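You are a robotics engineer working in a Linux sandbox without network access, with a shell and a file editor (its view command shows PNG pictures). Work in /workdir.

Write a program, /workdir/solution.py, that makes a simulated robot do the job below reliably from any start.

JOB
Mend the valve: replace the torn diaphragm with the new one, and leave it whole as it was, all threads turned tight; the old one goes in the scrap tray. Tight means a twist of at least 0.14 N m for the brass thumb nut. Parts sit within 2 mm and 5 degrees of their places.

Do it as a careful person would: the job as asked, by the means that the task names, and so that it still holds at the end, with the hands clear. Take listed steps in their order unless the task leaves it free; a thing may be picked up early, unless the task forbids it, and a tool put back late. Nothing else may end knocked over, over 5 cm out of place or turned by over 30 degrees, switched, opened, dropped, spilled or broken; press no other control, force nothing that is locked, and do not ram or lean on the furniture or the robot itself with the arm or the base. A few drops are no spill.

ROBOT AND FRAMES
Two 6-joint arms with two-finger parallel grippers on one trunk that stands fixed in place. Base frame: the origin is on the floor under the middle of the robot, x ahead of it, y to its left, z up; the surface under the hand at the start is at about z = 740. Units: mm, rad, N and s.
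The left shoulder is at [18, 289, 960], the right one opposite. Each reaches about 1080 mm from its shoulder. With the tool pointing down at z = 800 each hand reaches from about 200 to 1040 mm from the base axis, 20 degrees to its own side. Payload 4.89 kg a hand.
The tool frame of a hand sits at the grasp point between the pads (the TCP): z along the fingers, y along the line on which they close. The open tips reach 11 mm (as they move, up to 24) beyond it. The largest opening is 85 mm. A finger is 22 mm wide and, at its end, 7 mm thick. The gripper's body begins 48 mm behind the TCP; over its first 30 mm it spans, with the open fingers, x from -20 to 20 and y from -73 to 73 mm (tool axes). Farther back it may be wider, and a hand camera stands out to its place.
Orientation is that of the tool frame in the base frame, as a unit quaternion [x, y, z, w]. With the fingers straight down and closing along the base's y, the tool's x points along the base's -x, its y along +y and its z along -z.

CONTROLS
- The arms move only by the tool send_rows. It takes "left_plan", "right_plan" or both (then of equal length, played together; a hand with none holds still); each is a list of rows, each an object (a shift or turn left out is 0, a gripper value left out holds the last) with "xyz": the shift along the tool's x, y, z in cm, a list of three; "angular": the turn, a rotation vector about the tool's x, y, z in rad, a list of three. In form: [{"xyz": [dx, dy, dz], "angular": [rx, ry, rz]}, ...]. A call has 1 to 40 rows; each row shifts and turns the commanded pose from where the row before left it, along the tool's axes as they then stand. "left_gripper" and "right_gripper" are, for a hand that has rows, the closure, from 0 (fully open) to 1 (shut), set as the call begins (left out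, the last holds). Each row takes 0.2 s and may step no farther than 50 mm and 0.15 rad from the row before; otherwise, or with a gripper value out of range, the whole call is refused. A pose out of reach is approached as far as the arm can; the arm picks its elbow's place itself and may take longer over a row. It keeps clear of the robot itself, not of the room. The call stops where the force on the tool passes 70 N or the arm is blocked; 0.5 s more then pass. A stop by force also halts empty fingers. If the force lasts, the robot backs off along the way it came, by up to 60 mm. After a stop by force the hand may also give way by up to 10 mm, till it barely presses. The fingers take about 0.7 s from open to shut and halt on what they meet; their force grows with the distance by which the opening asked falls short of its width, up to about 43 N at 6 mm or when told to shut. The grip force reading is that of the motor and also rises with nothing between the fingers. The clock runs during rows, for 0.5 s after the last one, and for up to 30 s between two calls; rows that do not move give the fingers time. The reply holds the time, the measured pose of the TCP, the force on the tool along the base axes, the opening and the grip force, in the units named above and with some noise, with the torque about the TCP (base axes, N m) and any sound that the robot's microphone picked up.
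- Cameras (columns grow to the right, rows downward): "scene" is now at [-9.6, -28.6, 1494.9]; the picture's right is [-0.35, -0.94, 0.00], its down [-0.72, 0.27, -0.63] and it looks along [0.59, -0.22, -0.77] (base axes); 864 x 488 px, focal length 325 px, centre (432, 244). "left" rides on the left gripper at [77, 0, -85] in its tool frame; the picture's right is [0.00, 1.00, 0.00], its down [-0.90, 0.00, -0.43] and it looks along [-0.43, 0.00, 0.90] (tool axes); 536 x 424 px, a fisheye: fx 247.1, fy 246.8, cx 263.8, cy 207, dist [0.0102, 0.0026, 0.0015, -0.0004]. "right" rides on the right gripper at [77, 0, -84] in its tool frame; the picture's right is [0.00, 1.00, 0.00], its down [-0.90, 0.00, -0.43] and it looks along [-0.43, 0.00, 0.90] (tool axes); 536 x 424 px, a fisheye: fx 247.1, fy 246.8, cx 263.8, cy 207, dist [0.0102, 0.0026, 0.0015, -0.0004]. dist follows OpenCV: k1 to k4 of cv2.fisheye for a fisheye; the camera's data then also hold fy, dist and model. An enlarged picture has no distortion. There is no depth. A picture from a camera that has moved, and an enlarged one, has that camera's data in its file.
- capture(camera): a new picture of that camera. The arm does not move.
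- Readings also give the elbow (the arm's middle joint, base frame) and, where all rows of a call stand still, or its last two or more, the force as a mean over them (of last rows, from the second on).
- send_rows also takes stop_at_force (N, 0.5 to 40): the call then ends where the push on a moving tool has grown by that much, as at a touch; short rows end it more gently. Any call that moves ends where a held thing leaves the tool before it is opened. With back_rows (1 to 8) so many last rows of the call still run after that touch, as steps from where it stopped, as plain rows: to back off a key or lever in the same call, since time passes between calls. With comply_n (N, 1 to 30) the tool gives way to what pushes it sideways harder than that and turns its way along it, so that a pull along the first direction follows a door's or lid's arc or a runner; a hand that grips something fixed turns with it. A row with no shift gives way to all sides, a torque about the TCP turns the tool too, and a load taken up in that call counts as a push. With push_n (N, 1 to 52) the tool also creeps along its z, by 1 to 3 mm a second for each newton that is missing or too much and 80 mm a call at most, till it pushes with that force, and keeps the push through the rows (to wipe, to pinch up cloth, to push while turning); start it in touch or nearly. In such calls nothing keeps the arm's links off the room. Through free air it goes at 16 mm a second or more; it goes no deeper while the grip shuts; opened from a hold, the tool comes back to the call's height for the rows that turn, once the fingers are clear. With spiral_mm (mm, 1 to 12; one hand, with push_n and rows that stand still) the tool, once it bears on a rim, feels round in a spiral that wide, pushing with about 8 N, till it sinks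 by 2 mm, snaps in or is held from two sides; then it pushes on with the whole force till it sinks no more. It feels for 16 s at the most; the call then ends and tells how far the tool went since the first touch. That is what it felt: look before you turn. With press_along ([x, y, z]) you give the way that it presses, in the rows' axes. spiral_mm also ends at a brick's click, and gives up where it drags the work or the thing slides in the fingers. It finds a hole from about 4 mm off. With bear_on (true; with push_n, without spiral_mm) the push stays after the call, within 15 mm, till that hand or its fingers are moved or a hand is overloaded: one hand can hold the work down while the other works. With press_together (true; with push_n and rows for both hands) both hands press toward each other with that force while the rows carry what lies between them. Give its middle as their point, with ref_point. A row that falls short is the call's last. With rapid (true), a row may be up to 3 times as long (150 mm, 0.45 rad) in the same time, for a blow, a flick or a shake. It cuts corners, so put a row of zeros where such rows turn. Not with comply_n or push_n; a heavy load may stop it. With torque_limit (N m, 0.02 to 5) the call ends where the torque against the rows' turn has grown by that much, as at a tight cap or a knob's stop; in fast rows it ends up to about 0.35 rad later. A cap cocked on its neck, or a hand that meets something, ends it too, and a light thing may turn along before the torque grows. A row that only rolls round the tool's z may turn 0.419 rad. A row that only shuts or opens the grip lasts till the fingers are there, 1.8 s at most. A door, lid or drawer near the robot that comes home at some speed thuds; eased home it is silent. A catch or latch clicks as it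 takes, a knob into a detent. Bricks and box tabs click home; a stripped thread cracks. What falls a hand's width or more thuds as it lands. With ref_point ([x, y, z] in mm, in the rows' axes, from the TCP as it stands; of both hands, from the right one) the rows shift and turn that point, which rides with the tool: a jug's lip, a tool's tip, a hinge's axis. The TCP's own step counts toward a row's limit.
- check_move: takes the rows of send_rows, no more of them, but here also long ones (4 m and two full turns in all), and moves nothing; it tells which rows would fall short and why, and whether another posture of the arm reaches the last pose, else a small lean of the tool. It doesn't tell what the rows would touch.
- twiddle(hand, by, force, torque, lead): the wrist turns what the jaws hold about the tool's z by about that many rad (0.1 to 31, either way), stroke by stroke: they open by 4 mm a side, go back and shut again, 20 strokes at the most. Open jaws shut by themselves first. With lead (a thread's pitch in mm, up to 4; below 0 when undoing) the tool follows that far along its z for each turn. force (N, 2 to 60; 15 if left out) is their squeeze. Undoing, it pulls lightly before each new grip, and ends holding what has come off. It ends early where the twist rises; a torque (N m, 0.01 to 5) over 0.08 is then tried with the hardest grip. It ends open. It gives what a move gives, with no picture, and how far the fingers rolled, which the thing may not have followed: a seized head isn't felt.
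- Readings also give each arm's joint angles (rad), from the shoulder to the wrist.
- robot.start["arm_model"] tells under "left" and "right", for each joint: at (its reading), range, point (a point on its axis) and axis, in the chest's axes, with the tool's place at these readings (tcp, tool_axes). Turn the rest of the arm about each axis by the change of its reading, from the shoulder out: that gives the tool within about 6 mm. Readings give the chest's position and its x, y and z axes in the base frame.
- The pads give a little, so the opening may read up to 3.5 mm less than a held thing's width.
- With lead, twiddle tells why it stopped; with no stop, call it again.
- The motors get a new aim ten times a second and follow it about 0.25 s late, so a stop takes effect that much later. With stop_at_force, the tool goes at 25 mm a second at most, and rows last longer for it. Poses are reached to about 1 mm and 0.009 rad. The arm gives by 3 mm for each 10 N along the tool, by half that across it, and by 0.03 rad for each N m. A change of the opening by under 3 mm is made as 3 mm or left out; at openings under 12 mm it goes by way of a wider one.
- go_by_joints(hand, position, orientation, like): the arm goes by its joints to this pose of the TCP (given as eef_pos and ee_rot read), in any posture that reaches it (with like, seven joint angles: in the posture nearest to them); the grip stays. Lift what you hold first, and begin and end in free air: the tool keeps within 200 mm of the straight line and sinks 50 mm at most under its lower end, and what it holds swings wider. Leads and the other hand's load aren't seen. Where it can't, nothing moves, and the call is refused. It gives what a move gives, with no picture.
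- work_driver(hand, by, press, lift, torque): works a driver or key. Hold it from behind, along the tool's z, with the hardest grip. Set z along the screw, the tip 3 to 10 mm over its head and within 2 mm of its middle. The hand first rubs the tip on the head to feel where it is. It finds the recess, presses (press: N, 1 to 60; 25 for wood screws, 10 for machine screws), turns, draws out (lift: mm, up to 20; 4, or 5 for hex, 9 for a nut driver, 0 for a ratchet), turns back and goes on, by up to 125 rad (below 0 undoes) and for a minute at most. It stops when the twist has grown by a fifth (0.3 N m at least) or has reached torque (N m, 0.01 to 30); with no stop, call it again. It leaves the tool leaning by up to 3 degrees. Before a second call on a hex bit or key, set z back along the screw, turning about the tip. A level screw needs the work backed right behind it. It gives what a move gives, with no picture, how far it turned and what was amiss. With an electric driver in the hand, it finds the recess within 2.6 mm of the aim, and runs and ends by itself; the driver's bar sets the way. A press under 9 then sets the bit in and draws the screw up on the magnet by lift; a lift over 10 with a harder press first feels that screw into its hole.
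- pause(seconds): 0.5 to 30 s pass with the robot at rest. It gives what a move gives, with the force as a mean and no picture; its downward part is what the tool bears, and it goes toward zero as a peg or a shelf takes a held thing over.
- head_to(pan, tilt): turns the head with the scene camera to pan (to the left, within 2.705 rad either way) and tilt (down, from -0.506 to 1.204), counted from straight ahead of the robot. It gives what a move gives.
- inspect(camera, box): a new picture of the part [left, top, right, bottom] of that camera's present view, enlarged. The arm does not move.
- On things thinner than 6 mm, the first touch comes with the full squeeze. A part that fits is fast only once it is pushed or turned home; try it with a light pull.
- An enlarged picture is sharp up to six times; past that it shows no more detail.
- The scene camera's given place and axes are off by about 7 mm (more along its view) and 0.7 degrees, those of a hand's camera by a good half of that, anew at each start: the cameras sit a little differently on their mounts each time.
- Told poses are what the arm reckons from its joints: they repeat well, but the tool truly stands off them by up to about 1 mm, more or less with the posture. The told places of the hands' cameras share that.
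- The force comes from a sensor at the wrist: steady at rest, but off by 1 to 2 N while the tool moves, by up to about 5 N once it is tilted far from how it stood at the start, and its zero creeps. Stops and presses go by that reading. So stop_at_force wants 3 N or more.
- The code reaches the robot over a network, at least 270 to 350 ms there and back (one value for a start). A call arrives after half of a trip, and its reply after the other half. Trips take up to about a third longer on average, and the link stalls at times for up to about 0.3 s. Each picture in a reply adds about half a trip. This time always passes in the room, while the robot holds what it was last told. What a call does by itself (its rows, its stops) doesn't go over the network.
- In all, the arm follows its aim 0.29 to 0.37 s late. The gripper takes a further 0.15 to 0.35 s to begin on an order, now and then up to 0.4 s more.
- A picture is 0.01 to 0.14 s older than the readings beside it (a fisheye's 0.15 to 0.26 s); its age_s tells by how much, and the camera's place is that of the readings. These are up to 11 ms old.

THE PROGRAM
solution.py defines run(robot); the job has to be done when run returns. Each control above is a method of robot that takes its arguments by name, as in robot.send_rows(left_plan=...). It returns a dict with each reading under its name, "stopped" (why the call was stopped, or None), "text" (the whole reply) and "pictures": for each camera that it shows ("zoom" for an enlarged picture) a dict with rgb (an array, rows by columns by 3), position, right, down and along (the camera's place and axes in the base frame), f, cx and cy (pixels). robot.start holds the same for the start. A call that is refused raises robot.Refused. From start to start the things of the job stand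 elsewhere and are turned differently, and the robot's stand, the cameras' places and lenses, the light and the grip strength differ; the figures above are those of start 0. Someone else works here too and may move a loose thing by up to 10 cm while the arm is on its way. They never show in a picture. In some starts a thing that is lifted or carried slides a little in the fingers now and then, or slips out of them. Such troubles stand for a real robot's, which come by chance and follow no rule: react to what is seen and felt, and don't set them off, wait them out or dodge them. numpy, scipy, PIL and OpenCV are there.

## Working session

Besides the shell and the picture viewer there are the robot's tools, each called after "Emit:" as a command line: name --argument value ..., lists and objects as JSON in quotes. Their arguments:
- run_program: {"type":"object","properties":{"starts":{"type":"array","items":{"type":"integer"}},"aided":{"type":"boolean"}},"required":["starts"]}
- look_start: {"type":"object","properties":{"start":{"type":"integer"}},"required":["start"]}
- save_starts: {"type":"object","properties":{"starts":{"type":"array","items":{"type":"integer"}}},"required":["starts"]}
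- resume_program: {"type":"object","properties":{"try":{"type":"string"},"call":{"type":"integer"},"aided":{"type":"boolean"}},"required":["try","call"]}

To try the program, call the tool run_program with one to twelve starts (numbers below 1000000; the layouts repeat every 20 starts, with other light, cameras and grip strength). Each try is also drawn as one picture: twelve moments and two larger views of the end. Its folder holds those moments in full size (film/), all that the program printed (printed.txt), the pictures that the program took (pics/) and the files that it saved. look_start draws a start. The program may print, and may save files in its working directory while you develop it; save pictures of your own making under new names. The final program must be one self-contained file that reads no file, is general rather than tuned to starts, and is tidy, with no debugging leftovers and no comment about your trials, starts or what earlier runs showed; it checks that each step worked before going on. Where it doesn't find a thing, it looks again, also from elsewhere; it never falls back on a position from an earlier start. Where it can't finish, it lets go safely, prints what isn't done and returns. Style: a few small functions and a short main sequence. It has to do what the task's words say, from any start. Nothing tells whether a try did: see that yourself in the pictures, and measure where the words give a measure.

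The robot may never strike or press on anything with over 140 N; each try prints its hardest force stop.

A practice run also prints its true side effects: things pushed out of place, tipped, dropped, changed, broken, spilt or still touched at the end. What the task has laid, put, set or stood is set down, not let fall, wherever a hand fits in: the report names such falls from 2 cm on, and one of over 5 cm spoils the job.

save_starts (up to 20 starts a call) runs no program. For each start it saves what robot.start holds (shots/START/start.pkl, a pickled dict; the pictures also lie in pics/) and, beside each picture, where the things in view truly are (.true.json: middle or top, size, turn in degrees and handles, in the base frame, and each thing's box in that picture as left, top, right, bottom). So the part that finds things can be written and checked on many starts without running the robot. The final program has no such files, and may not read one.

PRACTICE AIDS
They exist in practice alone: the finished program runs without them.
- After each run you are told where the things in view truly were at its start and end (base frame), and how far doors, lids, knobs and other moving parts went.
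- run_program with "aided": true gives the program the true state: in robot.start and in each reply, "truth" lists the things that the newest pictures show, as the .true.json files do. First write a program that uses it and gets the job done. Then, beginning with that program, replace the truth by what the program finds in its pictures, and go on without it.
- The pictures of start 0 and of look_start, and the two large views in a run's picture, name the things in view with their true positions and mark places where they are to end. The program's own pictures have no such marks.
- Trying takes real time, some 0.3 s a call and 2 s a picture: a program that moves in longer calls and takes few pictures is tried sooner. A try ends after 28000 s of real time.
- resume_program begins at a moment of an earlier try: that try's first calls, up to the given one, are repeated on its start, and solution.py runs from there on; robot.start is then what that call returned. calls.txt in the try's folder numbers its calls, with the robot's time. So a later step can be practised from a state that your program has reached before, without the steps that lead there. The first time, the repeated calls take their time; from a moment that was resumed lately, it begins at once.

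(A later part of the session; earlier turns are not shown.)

```bash
cd /workdir && cat src/d_vision.py src/e_arm.py
```

```text
# ---------------------------------------------------------------- pictures

def colour_masks(image):
    """For each colour's name, where the image shows it; brightness counts from the green bench's."""
    r, g, b = image.transpose(2, 0, 1)
    most, least = image.max(axis=2), image.min(axis=2)
    green = (g > 1.06 * r) & (g > 0.99 * b) & (g > 45)
    level = np.median(g[green]) if green.mean() > 0.02 else 150
    masks = {
        "green": green,
        "blue": (b > 1.45 * r) & (b > 1.1 * g),
        "slate": (b > 1.1 * r) & (b > 1.02 * g),
        "brass": (r > 1.35 * b) & (g > 0.5 * r) & (g < 1.08 * r) & (r > 30),
        "red": (r > 1.7 * g) & (r > 40),
        "white": (r > 0.9 * g) & (b > 0.72 * r) & (g > 0.6 * level),
        "grey": (most - least < 0.2 * most) & (most > 0.5 * level),
        "dark": (most < 0.75 * level) & (most - least < 0.3 * most + 10),
    }
    return {name: mask.astype(np.float32) for name, mask in masks.items()}


def camera_pose(picture):
    axes = Rotation.from_matrix(np.c_[picture["right"], picture["down"], picture["along"]])
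    return pose_at(picture["position"], axes.as_rotvec())


class View:
    """A picture with its camera's geometry; mount corrects the told pose of the camera."""

    def __init__(self, picture, mount, hand):
        self.picture, self.hand = picture, hand
        self.pose = camera_pose(picture) @ mount
        self.image = cv2.GaussianBlur(picture["rgb"].astype(np.float32), (0, 0), 0.8)
        self.size = np.array(self.image.shape[1::-1])
        self.masks = colour_masks(self.image)

    def project(self, points, camera=None):
        pic = self.picture
        seen = local(self.pose if camera is None else camera, points)
        if "dist" in pic:
            aside = np.hypot(seen[..., 0], seen[..., 1]) + 1e-9
            angle = np.arctan2(aside, seen[..., 2])
            scale = angle * np.polyval([*pic["dist"][::-1], 1], np.minimum(angle, 1.6) ** 2) / aside
        else:
            scale = 1 / np.maximum(seen[..., 2], 1.0)
        return seen[..., :2] * scale[..., None] * [pic["f"], pic.get("fy", pic["f"])] + [pic["cx"], pic["cy"]]

    def shows(self, places, bodies=()):
        pixels = self.project(places)
        shown = np.all((pixels > 4) & (pixels < self.size - 5), axis=-1)
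        shown[shown] = in_sight(self.pose[:3, 3], places[shown], [*bodies, self.hand])
        return shown

    def density(self, place):
        """Pixels to the mm at that place."""
        return np.linalg.norm(self.project(place + self.pose[:3, 0]) - self.project(place))

    def edge_field(self, blur):
        """At each pixel the edge's doubled direction as a complex number, of length 1 if it is clear."""
        image = cv2.GaussianBlur(np.sqrt(self.image + 20), (0, 0), blur)
        down, right = np.gradient(image, axis=(0, 1))
        slope = (right + 1j * down) * blur
        return (slope ** 2).sum(axis=2) / ((np.abs(slope) ** 2).sum(axis=2) + 0.1)


def sample(image, pixels):
    flat = pixels.reshape(-1, 2).astype(np.float32)
    padded = np.resize(flat, (-(-len(flat) // 1024), 1024, 2))
    values = cv2.remap(image, padded, None, cv2.INTER_LINEAR, borderMode=cv2.BORDER_CONSTANT)
    return values.reshape(-1, *image.shape[2:])[:len(flat)].reshape(*pixels.shape[:-1], *image.shape[2:])


def seen_edges(view, shape, pose, others, stride=1):
    """The shape's edge points that the view shows, their pixels and the normals there."""
    points, ways = (found[::stride] for found in shape.edges(local(pose, view.pose[:3, 3])))
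    shown = view.shows(carried(pose, points), [(shape, pose), *others])
    points, ways = points[shown], ways[shown]
    pixels = view.project(carried(pose, points))
    along = view.project(carried(pose, points + 0.1 * ways)) - pixels
    along /= np.linalg.norm(along, axis=1, keepdims=True) + 1e-9
    return points, pixels, along[:, ::-1] * [1, -1]


def colour_match(view, shape, pose, others, offsets=np.zeros((1, 3))):
    """For each offset of the shape, the share of its visible skin that has its colour."""
    points, colours = shape.skin()
    places = carried(pose, points)
    shown = view.shows(places, [(shape, pose), *others])
    total = np.zeros(len(offsets))
    for colour in set(colours[shown]):
        pixels = view.project(places[shown & (colours == colour)] + offsets[:, None])
        total += sample(view.masks[colour], pixels).sum(axis=1)
    return total / max(shown.sum(), 1)


def search(views, shape, poses, offsets, step, others):
    """Try each pose at each offset; gives each pose at its best offset, the best matches first."""
    place = carried(poses[0], shape.middle)
    fields = [view.edge_field(max(0.8, 0.5 * step * view.density(place))) for view in views]
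    fields = [np.dstack([field.real, field.imag]).astype(np.float32) for field in fields]
    found = []
    for pose in poses:
        score = np.zeros(len(offsets))
        for view, field in zip(views, fields):
            points, _, normals = seen_edges(view, shape, pose, others, stride=2)
            if len(points):
                doubled = np.c_[normals[:, 0] ** 2 - normals[:, 1] ** 2, 2 * normals.prod(axis=1)]
                seen = sample(field, view.project(carried(pose, points) + offsets[:, None]))
                score += np.einsum("ijk,jk->i", seen, doubled) / (len(points) + 5)
            score += 0.7 * colour_match(view, shape, pose, others, offsets)
        found.append((score.max(), shifted(pose, offsets[score.argmax()])))
    return [pose for _, pose in sorted(found, key=lambda pair: -pair[0])]


def find_edges(view, pixels, normals, reach):
    """For each pixel the offset along its normal of the best edge within reach, and its strength."""
    ticks = np.arange(-np.ceil(reach) - 2, np.ceil(reach) + 3)
    along = normals[:, ::-1] * [1, -1]
    line = pixels[:, None] + ticks[:, None] * normals[:, None]
    profile = np.mean([sample(view.image, line + k * along[:, None]) for k in (-3, -1.5, 0, 1.5, 3)], axis=0)
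    slope = np.linalg.norm(np.diff(np.sqrt(profile + 20) * 20, axis=1), axis=2)
    middle = ticks[1:-2] + 0.5
    before, here, after = slope[:, :-2], slope[:, 1:-1], slope[:, 2:]
    worth = np.sqrt(here) * ((here >= before) & (here > after)) * np.exp(-(middle / reach) ** 2)
    best = (np.arange(len(pixels)), worth.argmax(axis=1))
    fine = 0.5 * (before - after)[best] / np.minimum((before - 2 * here + after)[best], -1e-6)
    return middle[best[1]] + np.clip(fine, -0.5, 0.5), here[best] * (worth[best] > 0)


def match_edges(view, shape, pose, others, reach):
    """Pair the shape's edge points with edges of the picture that lie within reach (mm)."""
    points, pixels, normals = seen_edges(view, shape, pose, others)
    if len(points) < 8:
        return points[:0], normals[:0], np.zeros(0), np.zeros(0)
    span = max(2.0, reach * view.density(carried(pose, shape.middle)))
    offset, strength = find_edges(view, pixels, normals, span)
    weight = np.clip(strength / 6 - 0.15, 0, 1) / (0.25 * span)
    return points, normals, np.einsum("ij,ij->i", pixels, normals) + offset, weight


def align(views, shape, pose, others, slack, reach, axes=np.eye(3), mount_slack=(0,) * 6, seen_at=None):
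    """Fit a shape's edges to the pictures, searching within reach (mm) and then ever nearer.

    slack tells how far the pose may be off along and about the axes (0: not at all), and
    mount_slack the same of the camera's mount. seen_at gives a pose for each view where the
    views disagree at first. Returns the pose and the change of the mount.
    """
    spread = np.r_[slack, mount_slack].astype(float)
    cameras = [view.pose for view in views]

    def unpack(values):
        step = np.zeros(12)
        step[spread > 0] = values * spread[spread > 0]
        return nudged(pose, step[:6], axes, shape.middle), pose_at(step[6:9], step[9:])

    def misfit(values, matches, robust):
        now, change = unpack(values)
        rows = [values]
        for view, camera, (points, normals, goal, weight) in zip(views, cameras, matches):
            pixels = view.project(carried(now, points), camera @ change)
            error = weight * (np.einsum("ij,ij->i", pixels, normals) - goal)
            if robust:
                error = np.sign(error) * np.sqrt(np.log1p(error ** 2))
            rows.append(error * np.sqrt(60 / (len(error) + 30)))
        return np.concatenate(rows)

    values, now, change = np.zeros(np.count_nonzero(spread)), pose, np.eye(4)
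    for reach in np.geomspace(reach, min(reach, 0.45), 5):
        matches = [match_edges(view, shape, at, others, reach) for view, at in zip(views, seen_at or [now] * len(views))]
        values = least_squares(misfit, values, args=(matches, not seen_at), max_nfev=12).x
        now, change, seen_at = *unpack(values), None
        for view, camera in zip(views, cameras):
            view.pose = camera @ change
    return now, change


def agreement(views, shape, pose, others):
    """How well the pictures bear out the shape's edges and its colours there, each from 0 to 1."""
    edges, colours = [], []
    for view in views:
        _, pixels, normals = seen_edges(view, shape, pose, others)
        if len(pixels) >= 15:
            near = max(1.3, 0.5 * view.density(carried(pose, shape.middle)))
            offset, strength = find_edges(view, pixels, normals, 1.5 * near)
            edges += list((np.abs(offset) < near) * np.clip(strength / 2.5 - 0.6, 0, 1))
            colours.append(colour_match(view, shape, pose, others)[0])
    return (np.mean(edges), np.mean(colours)) if colours else (0.0, 0.0)


def votes(view, colour, size, places, known):
    """For each place: +1 if the view shows an unexplained patch of that colour and radius, -1 if the bench."""
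    mask = view.masks[colour].copy()
    for shape, pose in [*known, view.hand]:
        for prism, rim in shape.rims:
            if prism.colour == colour or (prism.colour and prism.half_y > 100) or shape is view.hand[0]:
                hull = cv2.convexHull(view.project(carried(pose, rim)).astype(np.int32))
                cv2.fillConvexPoly(mask, hull, 0)
                cv2.polylines(mask, [hull], True, 0, 3)
    size *= view.picture["f"] / (view.pose[2, 3] - BENCH)
    vote = cv2.GaussianBlur(mask - view.masks["green"], (0, 0), 0.1 * size + 0.7) - cv2.GaussianBlur(mask, (0, 0), 2 * size)
    return sample(vote, view.project(places))


# ---------------------------------------------------------------- the arms

DOWN = np.diag([-1.0, 1.0, -1.0, 1.0])
LEANS = np.radians([-35, 55])  # how far a hand near the bench may pitch, camera down and camera up
WRIST_RANGE = 2.98
FULL_OPENING = 85.0


def tool_at(place, yaw, pitch=0.0, roll=0.0):
    """A pose of the tool; without pitch and roll its fingers point straight down."""
    return turned(place, yaw, pitch, roll) @ DOWN


def tip_reach(opening):
    """How far the finger tips reach beyond the TCP."""
    return np.sqrt(57.15 ** 2 - (opening / 2 - 6.2) ** 2) - 33.1


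@lru_cache(None)
def hand_model(opening):
    """The fingers as the camera sees them, points that fill the whole hand, and the room each needs."""
    tip, half = tip_reach(opening), opening / 2
    pads, links = [], [Prism(20, 65 + opening / 10, 2, -95, -58, "dark")]
    for side in (-1, 1):
        pads += [Prism(11, 3.5, 1, tip - 37.5, tip, "dark", 0, side * (half + 3.5)),
                 Prism(7, 3, 1, tip - 37.5, tip - 7, "dark", 0, side * (half + 10))]
        links += [Prism(14, 15, 2, tip - 62, tip - 35, "dark", 0, side * (half + 15)),
                  Prism(15, 26 - half / 8, 2, -58, -40, "dark", 0, side * (37 + 0.4 * half))]
    body = [disc(78, -205, -95, "dark"), Prism(10, 14, 2, -126, -85, "dark", -45), Prism(33, 17, 2, -125, -86, "dark", 67)]
    points, room = [], []
    for prisms, step, margin in ((pads, 4, 1.0), (links, 7, 2.0), (body, 13, 7.0)):
        points.append(np.vstack([filling(prism, step) for prism in prisms]))
        room.append(np.full(len(points[-1]), margin))
    return Shape(*pads, *links), np.vstack(points), np.concatenate(room)


class Arm:
    """One arm with its hand and camera. load is the part that it holds, and hold that part's pose in the tool."""

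    def __init__(self, robot, name):
        self.robot, self.name, self.side = robot, name, 1 if name == "left" else -1
        self.base = np.add(robot.start["chest position"], robot.start["arm_model"][name]["point"][0])
        self.home = tool_at((420, 640 * self.side, 1130), 0)
        self.mount = np.eye(4)
        self.load, self.hold, self.width = None, None, None
        self.note(robot.start)
        self.tool_from_camera = np.linalg.inv(camera_pose(robot.start["pictures"][name])) @ self.pose

    def note(self, reply):
        """Take in a reply's readings, and tell of a part that has left the fingers."""
        self.pose = pose_at(reply[f"{self.name}_eef_pos"], Rotation.from_quat(reply[f"{self.name}_ee_rot"]).as_rotvec())
        self.force = np.array(reply.get(f"{self.name}_mean force", reply[f"{self.name}_contact_force"]))
        self.opening, self.stopped = reply[f"{self.name}_opening"], reply["stopped"]
        if self.load and (self.opening < self.width - 4.5 or "left the tool" in (self.stopped or "")):
            part, self.load = self.load, None
            raise Trouble(f"the {part.name} slipped out of the fingers")

    def heading(self, tool):
        """The way that the arm points when the tool is there; the wrist's range is centred on it."""
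        x, y, _ = carried(tool, (0, 0, -242)) - self.base
        return np.arctan2(y, x) + self.side * np.arcsin(min(1, 133 / np.hypot(x, y)))

    def coordinates(self, tool):
        """Place, yaw, pitch and roll of a tool pose, the yaw as the wrist gets there."""
        yaw, pitch, roll = Rotation.from_matrix((tool @ DOWN)[:3, :3]).as_euler("ZYX")
        heading = self.heading(tool)
        return np.r_[tool[:3, 3], heading + wrapped(yaw - heading), pitch, roll]

    def wrist_angle(self, tool):
        return self.coordinates(tool)[3] - self.heading(tool)

    def joints(self, tool):
        """Places along the wrist and the forearm."""
        heading = self.heading(tool)
        across = np.array([-np.sin(heading), np.cos(heading), 0])
        link = np.cross(across, tool[:3, 2])
        wrist = carried(tool, (0, 0, -242))
        knee = wrist + 100 * link / np.linalg.norm(link)
        end = knee + 133 * self.side * across
        return np.array([end, wrist, knee, end + 0.15 * (self.base - end), end + 0.3 * (self.base - end)])

    def reaches(self, tool):
        span = np.linalg.norm(self.joints(tool)[0] - self.base)
        return 220 < span < 802 and abs(self.wrist_angle(tool)) < WRIST_RANGE - 0.35 * tilt_of(tool @ DOWN)

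    def between(self, start, goal, step, turn):
        """The poses on the way from start to goal, at most that step and turn apart."""
        a, b = self.coordinates(start), self.coordinates(goal)
        count = max(1, np.linalg.norm((b - a)[:3]) / step, np.linalg.norm((b - a)[3:]) / turn)
        return [tool_at(now[:3], *now[3:]) for now in np.linspace(a, b, int(np.ceil(count)) + 1)[1:]]

    def send(self, rows, opening=None, **options):
        if opening is not None:
            options[f"{self.name}_gripper"] = float(np.clip(1 - opening / FULL_OPENING, 0, 1))
        self.note(self.robot.send_rows(**{f"{self.name}_plan": rows}, **options))

    def move(self, *goals, step=40.0, **options):
        """Go through the goals in straight lines. False if the hand met something on the way."""
        poses = [self.pose]
        for goal in goals:
            poses += self.between(poses[-1], goal, step, 0.12)
        steps = [np.linalg.inv(a) @ b for a, b in zip(poses, poses[1:])]
        rows = [{"xyz": (s[:3, 3] / 10).tolist(), "angular": Rotation.from_matrix(s[:3, :3]).as_rotvec().tolist()} for s in steps]
        for first in range(0, len(rows), 40):
            self.send(rows[first:first + 40], **options)
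            if self.stopped:
                return False
        return True

    def jaws(self, opening):
        self.send([{}], opening)

    def let_go(self, opening):
        if self.load:
            self.load.pose, self.load = self.pose @ self.hold, None
        self.jaws(opening)

    def twist(self, angle, lead=THREAD_PITCH, **options):
        """Turn the hand about its own axis, clockwise from above, following the thread."""
        count = int(np.ceil(abs(angle) / 0.41))
        advance = lead * angle / (2 * np.pi)
        self.send([{"xyz": [0, 0, advance / 10 / count], "angular": [0, 0, angle / count]}] * count, **options)

    def view(self, picture):
        self.pose = camera_pose(picture) @ self.tool_from_camera
        return View(picture, self.mount, (hand_model(round(self.opening))[0], self.pose))

    def look(self):
        return self.view(self.robot.capture(camera=self.name)["pictures"][self.name])

    def look_at(self, place, radius):
        """An enlarged picture of the ball round that place."""
        whole = self.look()
        half = int(np.clip(radius * whole.density(place), 45, 200))
        column, row = np.clip(whole.project(place), half, whole.size - half).astype(int).tolist()
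        box = [column - half, row - half, column + half, row + half]
        return self.view(self.robot.inspect(camera=self.name, box=box)["pictures"]["zoom"])
```

```bash
cd /workdir && cat src/f_cell.py
```

```text
# ---------------------------------------------------------------- getting about

class Cell:
    """The two arms and what is known of the bench."""

    def __init__(self, robot):
        self.arms = [Arm(robot, "left"), Arm(robot, "right")]
        self.kit = Kit()


def is_free(kit, arm, tool, opening, *but, margin=0.0):
    """Whether the arm reaches that pose and touches neither the bench nor a known thing there."""
    if not arm.reaches(tool):
        return False
    _, points, needed = hand_model(round(opening))
    places = np.vstack([carried(tool, points), arm.joints(tool)])
    needed = np.r_[needed, np.full(5, 60.0)] + margin
    return np.all(places[:, 2] - BENCH > needed) and np.all(kit.room(places, *but) > needed)


def load_is_free(kit, arm, tool, margin):
    if not arm.load:
        return True
    places = carried(tool @ arm.hold, arm.load.shape.hull)
    return places[:, 2].min() > BENCH + margin and kit.room(places).min() > margin


def at_least(tool, height):
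    return shifted(tool, max(0.0, height - tool[2, 3]) * UP)


def travel(cell, arm, goal, opening=None):
    """Go to the goal by the lowest way that is clear, with the other arm out of the way."""
    for other in cell.arms:
        if other is not arm and gap(other.pose[:3, 3], other.home[:3, 3]) > 20:
            if not other.move(at_least(other.pose, 1000), other.home):
                raise Trouble(f"the {other.name} arm met something")
    widest = max(arm.opening, opening or 0)
    for height in np.arange(min(arm.pose[2, 3], goal[2, 3]), 1150, 12):
        rise, fall = at_least(arm.pose, height), at_least(goal, height)
        way = [rise] + arm.between(rise, fall, 12, 0.15)
        if all(is_free(cell.kit, arm, tool, widest, margin=4) and load_is_free(cell.kit, arm, tool, 5) for tool in way):
            break
    else:
        rise, fall = at_least(arm.pose, 1000), at_least(goal, 1000)
    if not arm.move(rise, fall, goal, step=20 if arm.load else 40, opening=opening):
        raise Trouble(f"the {arm.name} arm met something")
    if np.linalg.norm(arm.pose[:3, 3] - goal[:3, 3]) > 5:
        raise Trouble(f"the {arm.name} arm fell short")


def viewpoint(cell, arm, place, wrist, pitch=0.0, height=55.0):
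    """The lowest free pose of the hand over the place or a little short of it; None if there is none."""
    homeward = (arm.base - place) * (1, 1, 0) / gap(arm.base, place)
    for short, more in product(range(0, 130, 20), range(0, 200, 15)):
        tool = tool_at(place + short * homeward, arm.heading(tool_at(place, 0)) + wrist, pitch) @ pose_at((0, 0, -height - more))
        if is_free(cell.kit, arm, tool, FULL_OPENING, margin=12):
            return tool
    return None


# ---------------------------------------------------------------- finding things

STANDING = (3, 3, 0, 0, 0, 0.1)
ANYHOW = (3, 3, 3, 0.15, 0.15, 0.15)


def is_borne_out(edges, colours=1.0):
    return edges > 0.62 and colours > 0.4


def calibrate(cell, arm, thing):
    """Find how the camera really sits on the hand, from pictures of one standing thing from all sides."""
    shape, views, seen_at = thing.shape, [], []
    top = carried(thing.pose, (0, 0, shape.hull[:, 2].max()))
    others = []
    for wrist, pitch, aside in ((0, 0, -25), (0, 0.35, 25), (1.9, 0, 0), (-1.9, 0, 0), (-1.0, -0.25, 0)):
        tool = viewpoint(cell, arm, top + (0, aside, 0), wrist, pitch)
        if tool is None:
            continue
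        travel(cell, arm, tool, FULL_OPENING)
        views.append(arm.look_at(top - 15 * UP, min(shape.radius, 45) + 18))
        poses = [spun(thing.pose, angle) for angle in np.radians([-8, -4, 0, 4, 8])]
        best = search(views[-1:], shape, poses, lattice((20, 20, 0), 2), 2, others)[0]
        seen_at.append(align(views[-1:], shape, best, others, (3, 3, 3, 0, 0, 0.05), 2)[0])
    if len(views) >= 3:
        start = turned((*np.mean(seen_at, axis=0)[:2, 3], thing.pose[2, 3]), yaw_of(seen_at[0]))
        pose, change = align(views, shape, start, others, (8, 8, 1, 0, 0, 0.05), 1.2,
                             mount_slack=(5, 5, 5, 0.01, 0.01, 0.01), seen_at=seen_at)
        if is_borne_out(*agreement(views, shape, pose, others)):
            thing.pose, arm.mount = pose, arm.mount @ change
            return
    raise Trouble(f"the {arm.name} camera could not be set up on the {thing.name}")


def lookouts(cell, centre):
    """Wide pictures of the bench from one side after another, first near the centre and then farther off."""
    ring = [(-50, 0, 0), (0, 130, -1.2), (0, -130, 1.6), (70, 0, -2.6), (-120, 260, -0.6), (-120, -260, 1.0), (-180, 0, 0)]
    arm = cell.arms[0]
    for x, y, wrist in ring:
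        place = np.array([centre[0] + x, centre[1] + y, BENCH])
        tool = viewpoint(cell, arm, place, wrist, height=330 if cell.kit.leaflet.pose is None else 220)
        if tool is not None:
            travel(cell, arm, tool, FULL_OPENING)
            yield arm.look()


def likely_places(kit, thing, views, centre, heights, tried):
    """The places that the views favour for the thing, the best first, but for those already tried."""
    plane = lattice((330, 480, 0), 5) + (*centre[:2], BENCH)
    places = np.vstack([plane + height * UP for height in heights])
    size = min(thing.shape.radius, 150)
    score = sum(votes(view, thing.colour, size, places, kit.bodies(thing)) for view in views)
    places, score = places[score > 0.25], score[score > 0.25]
    room = kit.room(places, thing)
    score -= 9 * (room < 2) + 0.02 * np.maximum(np.minimum(room, places[:, 2] - BENCH) - heights[0], 0)
    score -= 0.001 * np.linalg.norm((places - centre)[:, :2], axis=1)
    for _ in range(3):
        for place in tried:
            score[np.linalg.norm(places - place, axis=1) < max(size, 20)] = 0
        if score.max(initial=0) <= 0.25:
            return
        best = places[score.argmax()]
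        near = np.linalg.norm(places - best, axis=1) < thing.shape.radius
        tried.append(np.average(places[near], axis=0, weights=np.maximum(score[near] - 0.5 * score.max(), 0)))
        yield tried[-1]


def recognise_standing(kit, thing, views, place):
    """The pose of a large thing that stands on the bench near the place, if the views bear it out."""
    shape, others = thing.shape, kit.bodies(thing)
    step = 4 if shape.radius < 120 else 10
    poses = [turned((*place[:2], BENCH), yaw) @ thing.stance for yaw in circle(36)]
    fits = [align(views, shape, pose, others, (8, 8, 0, 0, 0, 0.1), 2 * step)[0]
            for pose in search(views, shape, poses, lattice((14 * step, 14 * step, 0), step), step, others)[:4]]
    best = max(fits, key=lambda pose: sum(agreement(views, shape, pose, others)))
    edges, colours = agreement(views, shape, best, others)
    return best if edges > 0.15 and colours > 0.5 else None


def find_standing(cell, things, centre):
    """Find large things that stand on the bench, looking from ever more sides."""
    views = []
    for view in lookouts(cell, centre):
        views.append(view)
        for thing in things:
            if thing.pose is None and len(views) > 1:
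                places = likely_places(cell.kit, thing, views, centre, [thing.stance[2, 3] + 10], [])
                found = (recognise_standing(cell.kit, thing, views, place) for place in places)
                thing.pose = next((pose for pose in found if pose is not None), None)
        if all(thing.pose is not None for thing in things):
            return


def close_looks(cell, arm, place, radius, wrists):
    views = []
    for wrist in wrists:
        tool = viewpoint(cell, arm, place + 0.5 * radius * UP, wrist, height=60)
        if tool is not None:
            travel(cell, arm, tool, FULL_OPENING)
            views.append(arm.look_at(place, radius + 14))
    return views


def orientations(part):
    """Turns that between them come near to every way in which the part may lie."""
    for tilt in np.radians([0, 22, 45, 68, 90, 112, 135, 158, 180]):
        for yaw in circle(max(1, round(18 * np.sin(tilt)))):
            for spin in [0] if part.round else circle(24)[:6]:
                yield spun(turned((0, 0, 0), yaw, tilt), spin)


def recognise_part(kit, part, views, place):
    """The pose of a part that lies in any way near the place, if the views bear it out."""
    shape, others = part.shape, kit.bodies(part)
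    step = shape.radius / 8
    poses = [shifted(pose, place - carried(pose, shape.middle)) for pose in orientations(part)]
    best = search(views, shape, poses, lattice([3 * step] * 3, step), step, others)[:6]
    fits = [align(views, shape, pose, others, ANYHOW, 1.5 * step)[0] for pose in best]

    def air(pose):
        places = carried(pose, shape.hull)
        return min(places[:, 2].min() - BENCH, kit.room(places, part).min())

    def merit(pose):
        return sum(agreement(views, shape, pose, others)) - 0.05 * max(abs(air(pose)) - 1.5, 0)

    pose = max(fits, key=merit)
    flips = [(0, 0, 0), (np.pi, 0, 0)]
    spins = [0] if part.round else circle(4)
    twins = [spun(nudged(pose, np.r_[0, 0, 0, flip], pose[:3, :3], shape.middle), spin) for flip in flips for spin in spins]
    pose = max((align(views, shape, twin, others, ANYHOW, 1.0)[0] for twin in twins), key=merit)
    return pose if air(pose) > -4 and is_borne_out(*agreement(views, shape, pose, others)) else None


def leads(cell, part):
    """Places where the part may lie: where it was last, and then what wide pictures suggest."""
    kit, views, tried = cell.kit, [], []
    if part.last_place is not None:
        yield part.last_place
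    heights = np.arange(0.6 * part.shape.middle[2] + 3, 160, 8)
    for view in lookouts(cell, kit.valve.place):
        views.append(view)
        if len(views) > 1:
            yield from likely_places(kit, part, views, kit.valve.place, heights, tried)


def find_part(cell, part):
    """Search the bench and the valve for a part."""
    for place in leads(cell, part):
        arm = next((arm for arm in cell.arms if gap(arm.base, place) < 930), cell.arms[0])
        views = close_looks(cell, arm, place, part.shape.radius, (2.1, 0, -2.1))
        part.pose = recognise_part(cell.kit, part, views, place) if len(views) > 1 else None
        if part.pose is not None:
            return
    raise Stuck(f"the {part.name} is nowhere to be seen")


def confirm(kit, part, views):
    """Whether the views show the part about where it is thought to be; its pose is then made exact."""
    shape, others = part.shape, kit.bodies(part)
    poses = [nudged(part.pose, np.r_[0, 0, 0, 0, 0, yaw], np.eye(3), shape.middle) for yaw in ([0] if part.round else [0, -0.1, 0.1])]
    best = search(views, shape, poses, lattice((5, 5, 0), 1), 1, others)[0]
    slack = (2, 2, 0, 0, 0, 0.05) if len(views) == 1 else (2, 2, 2, 0.05, 0.05, 0.05)
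    pose = align(views, shape, best, others, slack, 1.0)[0]
    if is_borne_out(*agreement(views, shape, pose, others)):
        part.pose = pose
    else:
        part.lose()
    return part.pose is not None


def is_there(kit, arm, thing):
    return confirm(kit, thing, [arm.look_at(thing.place, thing.shape.radius + 12)])


def check_hold(arm):
    """Measure how the part lies between the fingers now. False if it cannot be made out."""
    shape = arm.load.shape
    views = [arm.look_at(carried(arm.pose @ arm.hold, shape.middle), shape.radius + 8)]
    axes, thought = arm.pose[:3, :3], arm.pose @ arm.hold
    for span, pitches in ((1, [0]), (10, np.radians(np.arange(-40, 41, 5)))):
        poses = [nudged(thought, np.r_[0, 0, 0, 0, pitch, 0], axes, shape.middle) for pitch in pitches]
        best = search(views, shape, poses, lattice((span, 0, span), 1) @ axes.T, 1, [])[0]
        pose = align(views, shape, best, [], (1.5, 0.3, 0.7, 0, 0.03, 0.005), 1.0, axes)[0]
        if is_borne_out(agreement(views, shape, pose, [])[0]):
            arm.hold = np.linalg.inv(arm.pose) @ pose
            return True
    return False
```

```bash
cd /workdir && cat src/g_handle.py src/h_job.py
```

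```text
# ---------------------------------------------------------------- handling parts

PLAY = 12    # how much wider than a part the jaws open
SQUEEZE = 7  # how much narrower than a part they are told to shut
STROKE = 5.4
TIGHT = 0.32


def backed(tool, distance):
    return tool @ pose_at((0, 0, -distance))


def lean_of(hold):
    """The pitch of the hand at which a part that is held so stands upright."""
    return np.arctan2(hold[0, 2], -hold[2, 2])


def levelled(part):
    """The part's pose without the noise in its tilt, and a round part's with its y axis level."""
    pose, tilt = part.pose, tilt_of(part.pose)
    if tilt < 0.05:
        pose = turned((0, 0, 0), 0 if part.round else yaw_of(pose))
    elif part.round:
        pose = turned((0, 0, 0), np.arctan2(pose[1, 2], pose[0, 2]), tilt)
    return shifted(pose, part.place - carried(pose, part.shape.middle))


def grasps(arm, part):
    """Tool poses that grip the part, those first that let it be stood up with the least leaning."""
    found = []
    for (rank, grip), pitch in product(enumerate(part.grips), np.radians(np.arange(-35, 56, 5))):
        for way in grip.ways:
            x, y, z = part.pose[:3, :3] @ (np.cos(way), np.sin(way), 0)
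            if abs(z) > 0.45:
                continue
            tool = turned(carried(part.pose, grip.point), np.arctan2(-x, y), 0, np.arcsin(z)) @ tool_at((0, 0, 0), 0, pitch)
            lean = lean_of(tool.T @ part.pose)
            cost = (4 * abs(lean - np.clip(lean, *LEANS)) + abs(lean) + 0.7 * abs(pitch) + 3 * abs(z)
                    + 0.05 * abs(arm.wrist_angle(tool)) + 0.5 * rank)
            for depth, aside in product(np.arange(grip.depth, 1.9, -1.5), (0, -5, 5)):
                loss = 0.3 * (grip.depth / depth - 1) + 0.04 * abs(aside)
                found.append((cost + loss, tool @ pose_at((aside, 0, depth - tip_reach(grip.width))), grip.width))
    return [(tool, width) for _, tool, width in sorted(found, key=lambda entry: entry[0])]


def best_grasp(cell, part, arms):
    """The first of the arms that can grip the part, with its tool pose and the part's width there."""
    for arm in arms:
        for tool, width in grasps(arm, part):
            if (all(is_free(cell.kit, arm, backed(tool, back), width + PLAY) for back in (0, 12, 25, 40, 55))
                    and is_free(cell.kit, arm, tool, width, part)):
                return arm, tool, width
    raise Stuck(f"no hand can get at the {part.name}")


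def close_on(arm, part, width, squeeze=SQUEEZE):
    arm.jaws(width - squeeze)
    if not width - 4 < arm.opening < width + 3:
        arm.jaws(width + PLAY)
        part.lose()
        raise Trouble(f"the fingers missed the {part.name}")


def take(arm, part, tool, width):
    """Count the part as held by the tool at that pose; the jaws have centred it."""
    hold = np.linalg.inv(tool) @ part.pose
    arm.hold = shifted(hold, (0, -carried(hold, part.shape.middle)[1], 0))
    arm.load, arm.width, part.pose, part.last_place = part, width, None, None


def lift(kit, arm):
    """Draw the part off the bench, or off the valve and clear of its studs."""
    places = carried(arm.pose @ arm.hold, arm.load.shape.hull)
    goal = backed(arm.pose, 25)
    if gap(places.mean(axis=0), kit.valve.place) < 45 and places[:, 2].min() > BENCH + 50:
        goal = shifted(arm.pose, (kit.valve.pose[2, 3] + STUD_TOP + 8 - places[:, 2].min()) * UP)
    if not arm.move(goal, step=5, stop_at_force=25):
        part = arm.load
        arm.let_go(arm.width + PLAY)
        part.lose()
        raise Trouble(f"the {part.name} does not come free")


def pick_up(cell, part, arms):
    kit = cell.kit
    part.pose = thought = levelled(part)
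    arm, tool, width = best_grasp(cell, part, arms)
    travel(cell, arm, backed(tool, 55), width + PLAY)
    if not is_there(kit, arm, part):
        raise Trouble(f"the {part.name} is not where it was")
    if part in kit.nuts and is_on_stud(kit, part):
        unscrew(kit, arm, part)
    else:
        tool = part.pose @ np.linalg.inv(thought) @ tool
        if not arm.move(tool, step=5, stop_at_force=8):
            part.lose()
            raise Trouble(f"the fingers met something at the {part.name}")
        close_on(arm, part, width)
        take(arm, part, arm.pose, width)
    lift(kit, arm)


def lower(arm, tool, beyond, force):
    """Go gently down to the pose and a little beyond; how far above it the hand came to bear."""
    if arm.pose[2, 3] - tool[2, 3] < 8 or arm.move(shifted(tool, 6 * UP), step=3, stop_at_force=force + 1):
        arm.move(shifted(tool, -beyond * UP), step=1, stop_at_force=force)
    return arm.pose[2, 3] - tool[2, 3]


def resting_poses(kit, arm, spot):
    """Free tool poses that put the part down at the spot as nearly upright as may be."""
    lean, yaw = lean_of(arm.hold), arm.coordinates(arm.pose)[3]
    hull, middle = carried(arm.hold, arm.load.shape.hull), carried(arm.hold, arm.load.shape.middle)
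    for turn in sorted(wrapped(circle(12)), key=abs):
        tool = tool_at((0, 0, 0), yaw + turn, np.clip(lean, *LEANS))
        lowest = carried(tool, np.vstack([hull, hand_model(round(arm.opening))[1]]))[:, 2].min()
        tool = shifted(tool, spot - np.r_[carried(tool, middle)[:2], lowest])
        stages = [shifted(tool, 3 * UP), shifted(tool, 45 * UP), backed(tool, 55)]
        if all(is_free(kit, arm, stage, arm.width + PLAY) for stage in stages):
            yield tool


def looks_bare(arm, spot):
    """Whether the camera sees only the bench round the spot below the held part."""
    view, radius = arm.look(), arm.load.shape.radius + 6
    places = spot + lattice((radius, radius, 0), 3)
    places = places[view.shows(places, [(arm.load.shape, shifted(arm.pose @ arm.hold, -2 * UP))])]
    return len(places) == 0 or sample(view.masks["green"], view.project(places)).mean() > 0.8


def hover_over(cell, arm, spot):
    """Carry the held part to just above the spot. False if the arm cannot put it down there."""
    tool = next(resting_poses(cell.kit, arm, spot), None)
    if tool is not None:
        travel(cell, arm, shifted(tool, 45 * UP))
    return tool is not None


def set_down(kit, arm, spot):
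    """Lower the held part on to the spot, let go, and see how it stands."""
    part = arm.load
    check_hold(arm)
    tool = next(resting_poses(kit, arm, spot), None)
    if tool is None or abs(lower(arm, tool, 10, 4)) > 8:
        kit.shunned.append(spot)
        raise Trouble(f"the {part.name} does not come to rest where it should")
    arm.move(shifted(arm.pose, (arm.force[2] > 3) * UP))
    arm.let_go(arm.width + PLAY)
    arm.move(backed(arm.pose, 55))
    if tilt_of(part.pose) > 0.25:
        part.lose()
    else:
        part.pose = turned((*part.place[:2], spot[2]), yaw_of(part.pose))
        is_there(kit, arm, part)


def free_spots(cell, part):
    """Places on the bench that both arms reach, with room for the part and the fingers, nearest first."""
    kit, centre = cell.kit, cell.kit.valve.pose[:3, 3]
    spots = lattice((260, 260, 0), 20) + (*centre[:2], BENCH)
    spots = spots[(kit.room(spots + 5 * UP) > part.shape.radius + 32) & (np.linalg.norm(spots - centre, axis=1) > 120)]
    for spot in sorted(spots, key=lambda spot: gap(spot, centre) + 2 * max(0, spot[0] - centre[0] + 50)):
        if all(gap(spot, other) > 45 for other in kit.shunned) and all(gap(spot, arm.base) < 860 for arm in cell.arms):
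            yield spot


def park(cell, arm):
    """Set the held part down on the bench."""
    for spot in free_spots(cell, arm.load):
        if hover_over(cell, arm, spot):
            if looks_bare(arm, spot):
                set_down(cell.kit, arm, spot)
                return True
            cell.kit.shunned.append(spot)
    raise Stuck(f"there is no room for the {arm.load.name}")


def is_parked(kit, part):
    return tilt_of(part.pose) < 0.1 and abs(part.pose[2, 3] - BENCH) < 3


def scrap(cell, arm):
    """Lay the held part in the tray. False if this arm cannot."""
    kit, tray = cell.kit, cell.kit.tray
    for _ in range(3):
        if not hover_over(cell, arm, carried(tray.pose, TRAY_FLOOR * UP)):
            return False
        if is_there(kit, arm, tray):
            set_down(kit, arm, carried(tray.pose, TRAY_FLOOR * UP))
            return True
        find_standing(cell, [tray], kit.valve.place)
        if tray.pose is None:
            break
    raise Stuck("the scrap tray is nowhere to be seen")


def is_scrapped(kit, part):
    return np.all(np.abs(local(kit.tray.pose, part.place)) < (38, 58, 28))


def seat_for(kit, arm):
    """The pose of the held part in its seat, turned so that the hand has room there; None if there is none."""
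    part = arm.load
    if abs(lean_of(arm.hold)) > (1.5 if part is kit.piston else 0.2):
        return None
    wrist = STROKE / 2 if part in kit.nuts else arm.wrist_angle(arm.pose)
    offset = (kit.new.pose - kit.seat(kit.new))[:3, 3] * (1, 1, 0) if part is kit.pad else part.rest * UP
    seats = [spun(shifted(kit.seat(part), offset), spin) for spin in part.spins]
    tools = [seat @ np.linalg.inv(arm.hold) for seat in seats]
    for seat, tool in sorted(zip(seats, tools), key=lambda pair: abs(arm.wrist_angle(pair[1]) - wrist)):
        if all(is_free(kit, arm, shifted(tool, rise * UP), arm.width + PLAY, margin=-0.5) for rise in (1, 15, 40, 80)):
            return seat
    return None


def insert(arm, seat):
    """Lower the held part into its seat, trying a little to each side where it catches."""
    part, height = arm.load, arm.load.entry
    sidesteps = [np.zeros(3)] + [radius * np.array([np.cos(a), np.sin(a), 0]) for radius in (0.8, 1.6) for a in 2.4 * np.arange(5)]
    for sidestep in sidesteps:
        tool = shifted(seat @ np.linalg.inv(arm.hold), sidestep)
        arm.move(shifted(tool, (height + 3) * UP), step=4, stop_at_force=12)
        if height < 5 or arm.move(shifted(tool, (height - 5) * UP), step=1, stop_at_force=8):
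            lower(arm, tool, 5, 6 if part.round else 12)
        height = arm.pose[2, 3] - tool[2, 3]
        if height < 1.8:
            return
        arm.move(shifted(arm.pose, 3 * UP))
    raise Trouble(f"the {part.name} does not go into its seat")


def fit(cell, arm):
    """Put the held part in its place in the valve. False if it has to be gripped anew for that."""
    kit, part = cell.kit, arm.load
    seat = seat_for(kit, arm) if arm is cell.arms[0] else None
    if seat is None:
        return False
    hover = shifted(seat, (kit.valve.pose[2, 3] + STUD_TOP + 8 - seat[2, 3]) * UP)
    travel(cell, arm, hover @ np.linalg.inv(arm.hold))
    if not check_hold(arm) or seat_for(kit, arm) is None:
        return False
    insert(arm, seat)
    if part in kit.nuts:
        arm.twist(arm.wrist_angle(arm.pose) + STROKE / 2)
    arm.let_go(arm.width + PLAY)
    arm.move(backed(arm.pose, 55))
    inspect_seat(cell, part, seat)
    return True


def inspect_seat(cell, part, seat):
    """Look from two sides how the part lies that should be at that pose."""
    part.pose = seat
    confirm(cell.kit, part, close_looks(cell, cell.arms[0], part.place, part.shape.radius, (0.9, -0.9)))


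def is_seated(kit, part, above=0.0):
    seat = kit.seat(part)
    turn = min(abs(wrapped(yaw_of(part.pose) - yaw_of(seat) - spin)) for spin in part.spins)
    return (gap(part.pose[:3, 3], seat[:3, 3]) < 1.8 and -1.8 < part.pose[2, 3] - seat[2, 3] < 1.3 + above
            and tilt_of(part.pose) < 0.07 + 0.01 * above and (part.round or turn < 0.07))


def is_on_stud(kit, nut):
    return is_seated(kit, nut, above=nut.rest + 0.5)


def back_off(cell):
    for arm in cell.arms:
        if arm.pose[2, 3] < 1000:
            arm.move(shifted(arm.pose, 80 * UP), step=10)


def bring(cell, part, deliver, has_arrived, arms):
    """Get the part from wherever it is to where deliver puts it, whatever goes wrong on the way."""
    troubled = False
    for _ in range(24):
        holder = next((arm for arm in cell.arms if arm.load), None)
        try:
            if troubled:
                back_off(cell)
            if holder:
                if troubled or not deliver(cell, holder):
                    park(cell, holder)
            elif part.pose is None:
                find_part(cell, part)
            elif has_arrived(cell.kit, part):
                return
            else:
                pick_up(cell, part, arms)
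            troubled = False
        except Trouble as trouble:
            print(f"Trying again: {trouble}.")
            troubled = True
    raise Stuck(f"the {part.name} does not get to its place")


# ---------------------------------------------------------------- the thumb nuts

def over_nut(kit, arm, nut, wrist):
    """With open fingers, turn the wrist to that angle and come down round the nut's head."""
    grip = nut.grips[0]
    place = np.r_[kit.seat(nut)[:2, 3], nut.pose[2, 3] + grip.point[2] - grip.depth + tip_reach(grip.width)]
    tool = tool_at(place, arm.heading(tool_at(place, 0)) + wrist)
    if abs(arm.wrist_angle(arm.pose) - wrist) > 0.1:
        arm.twist(arm.wrist_angle(arm.pose) - wrist, lead=0)
    if not arm.move(tool, step=5, stop_at_force=8):
        raise Trouble(f"the fingers met something at the {nut.name}")


def turn_nut(kit, arm, nut, way, squeeze, **options):
    """One stroke of the wrist, on (1) or off (-1); the fingers stay shut."""
    over_nut(kit, arm, nut, way * STROKE / 2)
    unloaded = arm.force
    close_on(arm, nut, nut.grips[0].width, squeeze)
    arm.twist(way * STROKE, **options)
    height = nut.pose[2, 3] - kit.seat(nut)[2, 3] - way * THREAD_PITCH * STROKE / (2 * np.pi)
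    nut.pose = shifted(kit.seat(nut), np.clip(height, 0, nut.rest) * UP)
    return unloaded


def unscrew(kit, arm, nut):
    """Undo the nut till a light pull shows it free, and keep hold of it."""
    width = nut.grips[0].width
    for _ in range(12):
        unloaded = turn_nut(kit, arm, nut, -1, SQUEEZE)
        before = arm.pose
        arm.send([{"xyz": [0, 0, -0.15]}] * 2 + [{}] * 3)
        if abs(arm.force[2] - unloaded[2]) < 4 and arm.pose[2, 3] - before[2, 3] > 2:
            return take(arm, nut, before, width)
        arm.jaws(width + PLAY)
    raise Stuck(f"the {nut.name} does not come off")


def go_to_nut(cell, arm, nut):
    travel(cell, arm, tool_at(nut.pose[:3, 3] + 50 * UP, arm.coordinates(arm.pose)[3]), nut.grips[0].width + PLAY)


def run_down(cell, arm, nut):
    """Screw the nut on till it bears on the cover; whether it got there."""
    kit, width = cell.kit, nut.grips[0].width
    go_to_nut(cell, arm, nut)
    for _ in range(11):
        turn_nut(kit, arm, nut, 1, 3, torque_limit=0.15)
        bears = arm.stopped
        arm.jaws(width + PLAY)
        if bears:
            break
    arm.move(backed(arm.pose, 40))
    inspect_seat(cell, nut, nut.pose)
    return nut.pose is not None and is_seated(kit, nut)


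def screw_on(cell, nut):
    for _ in range(3):
        bring(cell, nut, fit, is_on_stud, cell.arms)
        try:
            if run_down(cell, cell.arms[0], nut):
                return
        except Trouble as trouble:
            print(f"Trying again: {trouble}.")
            back_off(cell)
        bring(cell, nut, park, is_parked, cell.arms)
    raise Stuck(f"the {nut.name} does not run down its thread")


def tighten(cell, nut):
    arm = cell.arms[0]
    go_to_nut(cell, arm, nut)
    for _ in range(4):
        over_nut(cell.kit, arm, nut, 1.5)
        arm.note(arm.robot.twiddle(hand=arm.name, by=1.5, force=20, torque=TIGHT, lead=THREAD_PITCH))
        tight = "torque asked for" in (arm.stopped or "")
        arm.jaws(nut.grips[0].width + PLAY)
        if tight:
            arm.move(backed(arm.pose, 40))
            return
    raise Stuck(f"the {nut.name} does not get tight")


# ---------------------------------------------------------------- the job

def survey(cell):
    """Find the valve, set up both cameras on it, and find what stands round it."""
    kit = cell.kit
    whole = kit.whole_valve()
    find_standing(cell, [whole], np.array([680, 50, BENCH]))
    if whole.pose is None:
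        raise Stuck("the valve is nowhere to be seen")
    for arm in reversed(cell.arms):
        calibrate(cell, arm, whole)
    kit.valve.pose = whole.pose
    for part in kit.stack:
        part.pose = kit.seat(part)
    find_standing(cell, [kit.leaflet, kit.tray, kit.rest], kit.valve.place)
    if kit.tray.pose is None:
        raise Stuck("the scrap tray is nowhere to be seen")
    find_part(cell, kit.new)


def take_off(cell, part):
    bring(cell, part, park, is_parked, cell.arms)


def throw_away(cell, part):
    arms = sorted(cell.arms, key=lambda arm: gap(arm.base, cell.kit.tray.place))
    bring(cell, part, scrap, is_scrapped, arms)


def put_in(cell, part):
    bring(cell, part, fit, is_seated, cell.arms)


def check_in(cell, part):
    """See that a part that rode in the cylinder is still there, and fetch it if it is not."""
    cell.kit.riders.clear()
    inspect_seat(cell, part, cell.kit.seat(part))
    put_in(cell, part)


def withdraw(cell):
    """Set down what a hand still holds, and take both hands away from the bench."""
    for arm in cell.arms:
        try:
            if arm.load:
                back_off(cell)
                park(cell, arm)
        except (Trouble, Stuck) as trouble:
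            print(f"While letting go: {trouble}.")
        if not arm.load:
            arm.move(at_least(arm.pose, 1000), arm.home)


def plan(kit):
    """The leaflet's steps backwards, and then forwards with the new diaphragm."""
    return ([(take_off, part) for part in (*kit.nuts, kit.cover, kit.cylinder, kit.guide, kit.pad)]
            + [(throw_away, kit.old)]
            + [(put_in, part) for part in (kit.new, kit.pad, kit.guide, kit.cylinder)]
            + [(check_in, kit.piston), (check_in, kit.sleeve), (put_in, kit.cover)]
            + [(step, nut) for step in (screw_on, tighten) for nut in kit.nuts])


def run(robot):
    cell = Cell(robot)
    steps = plan(cell.kit)
    try:
        survey(cell)
        while steps:
            step, part = steps[0]
            step(cell, part)
            steps.pop(0)
        print("The valve is mended.")
    except (Trouble, Stuck, robot.Refused) as trouble:
        print(f"Stopped: {trouble}.")
        for step, part in steps:
            print(f"Not done: {step.__name__.replace('_', ' ')} the {part.name}.")
    withdraw(cell)
```

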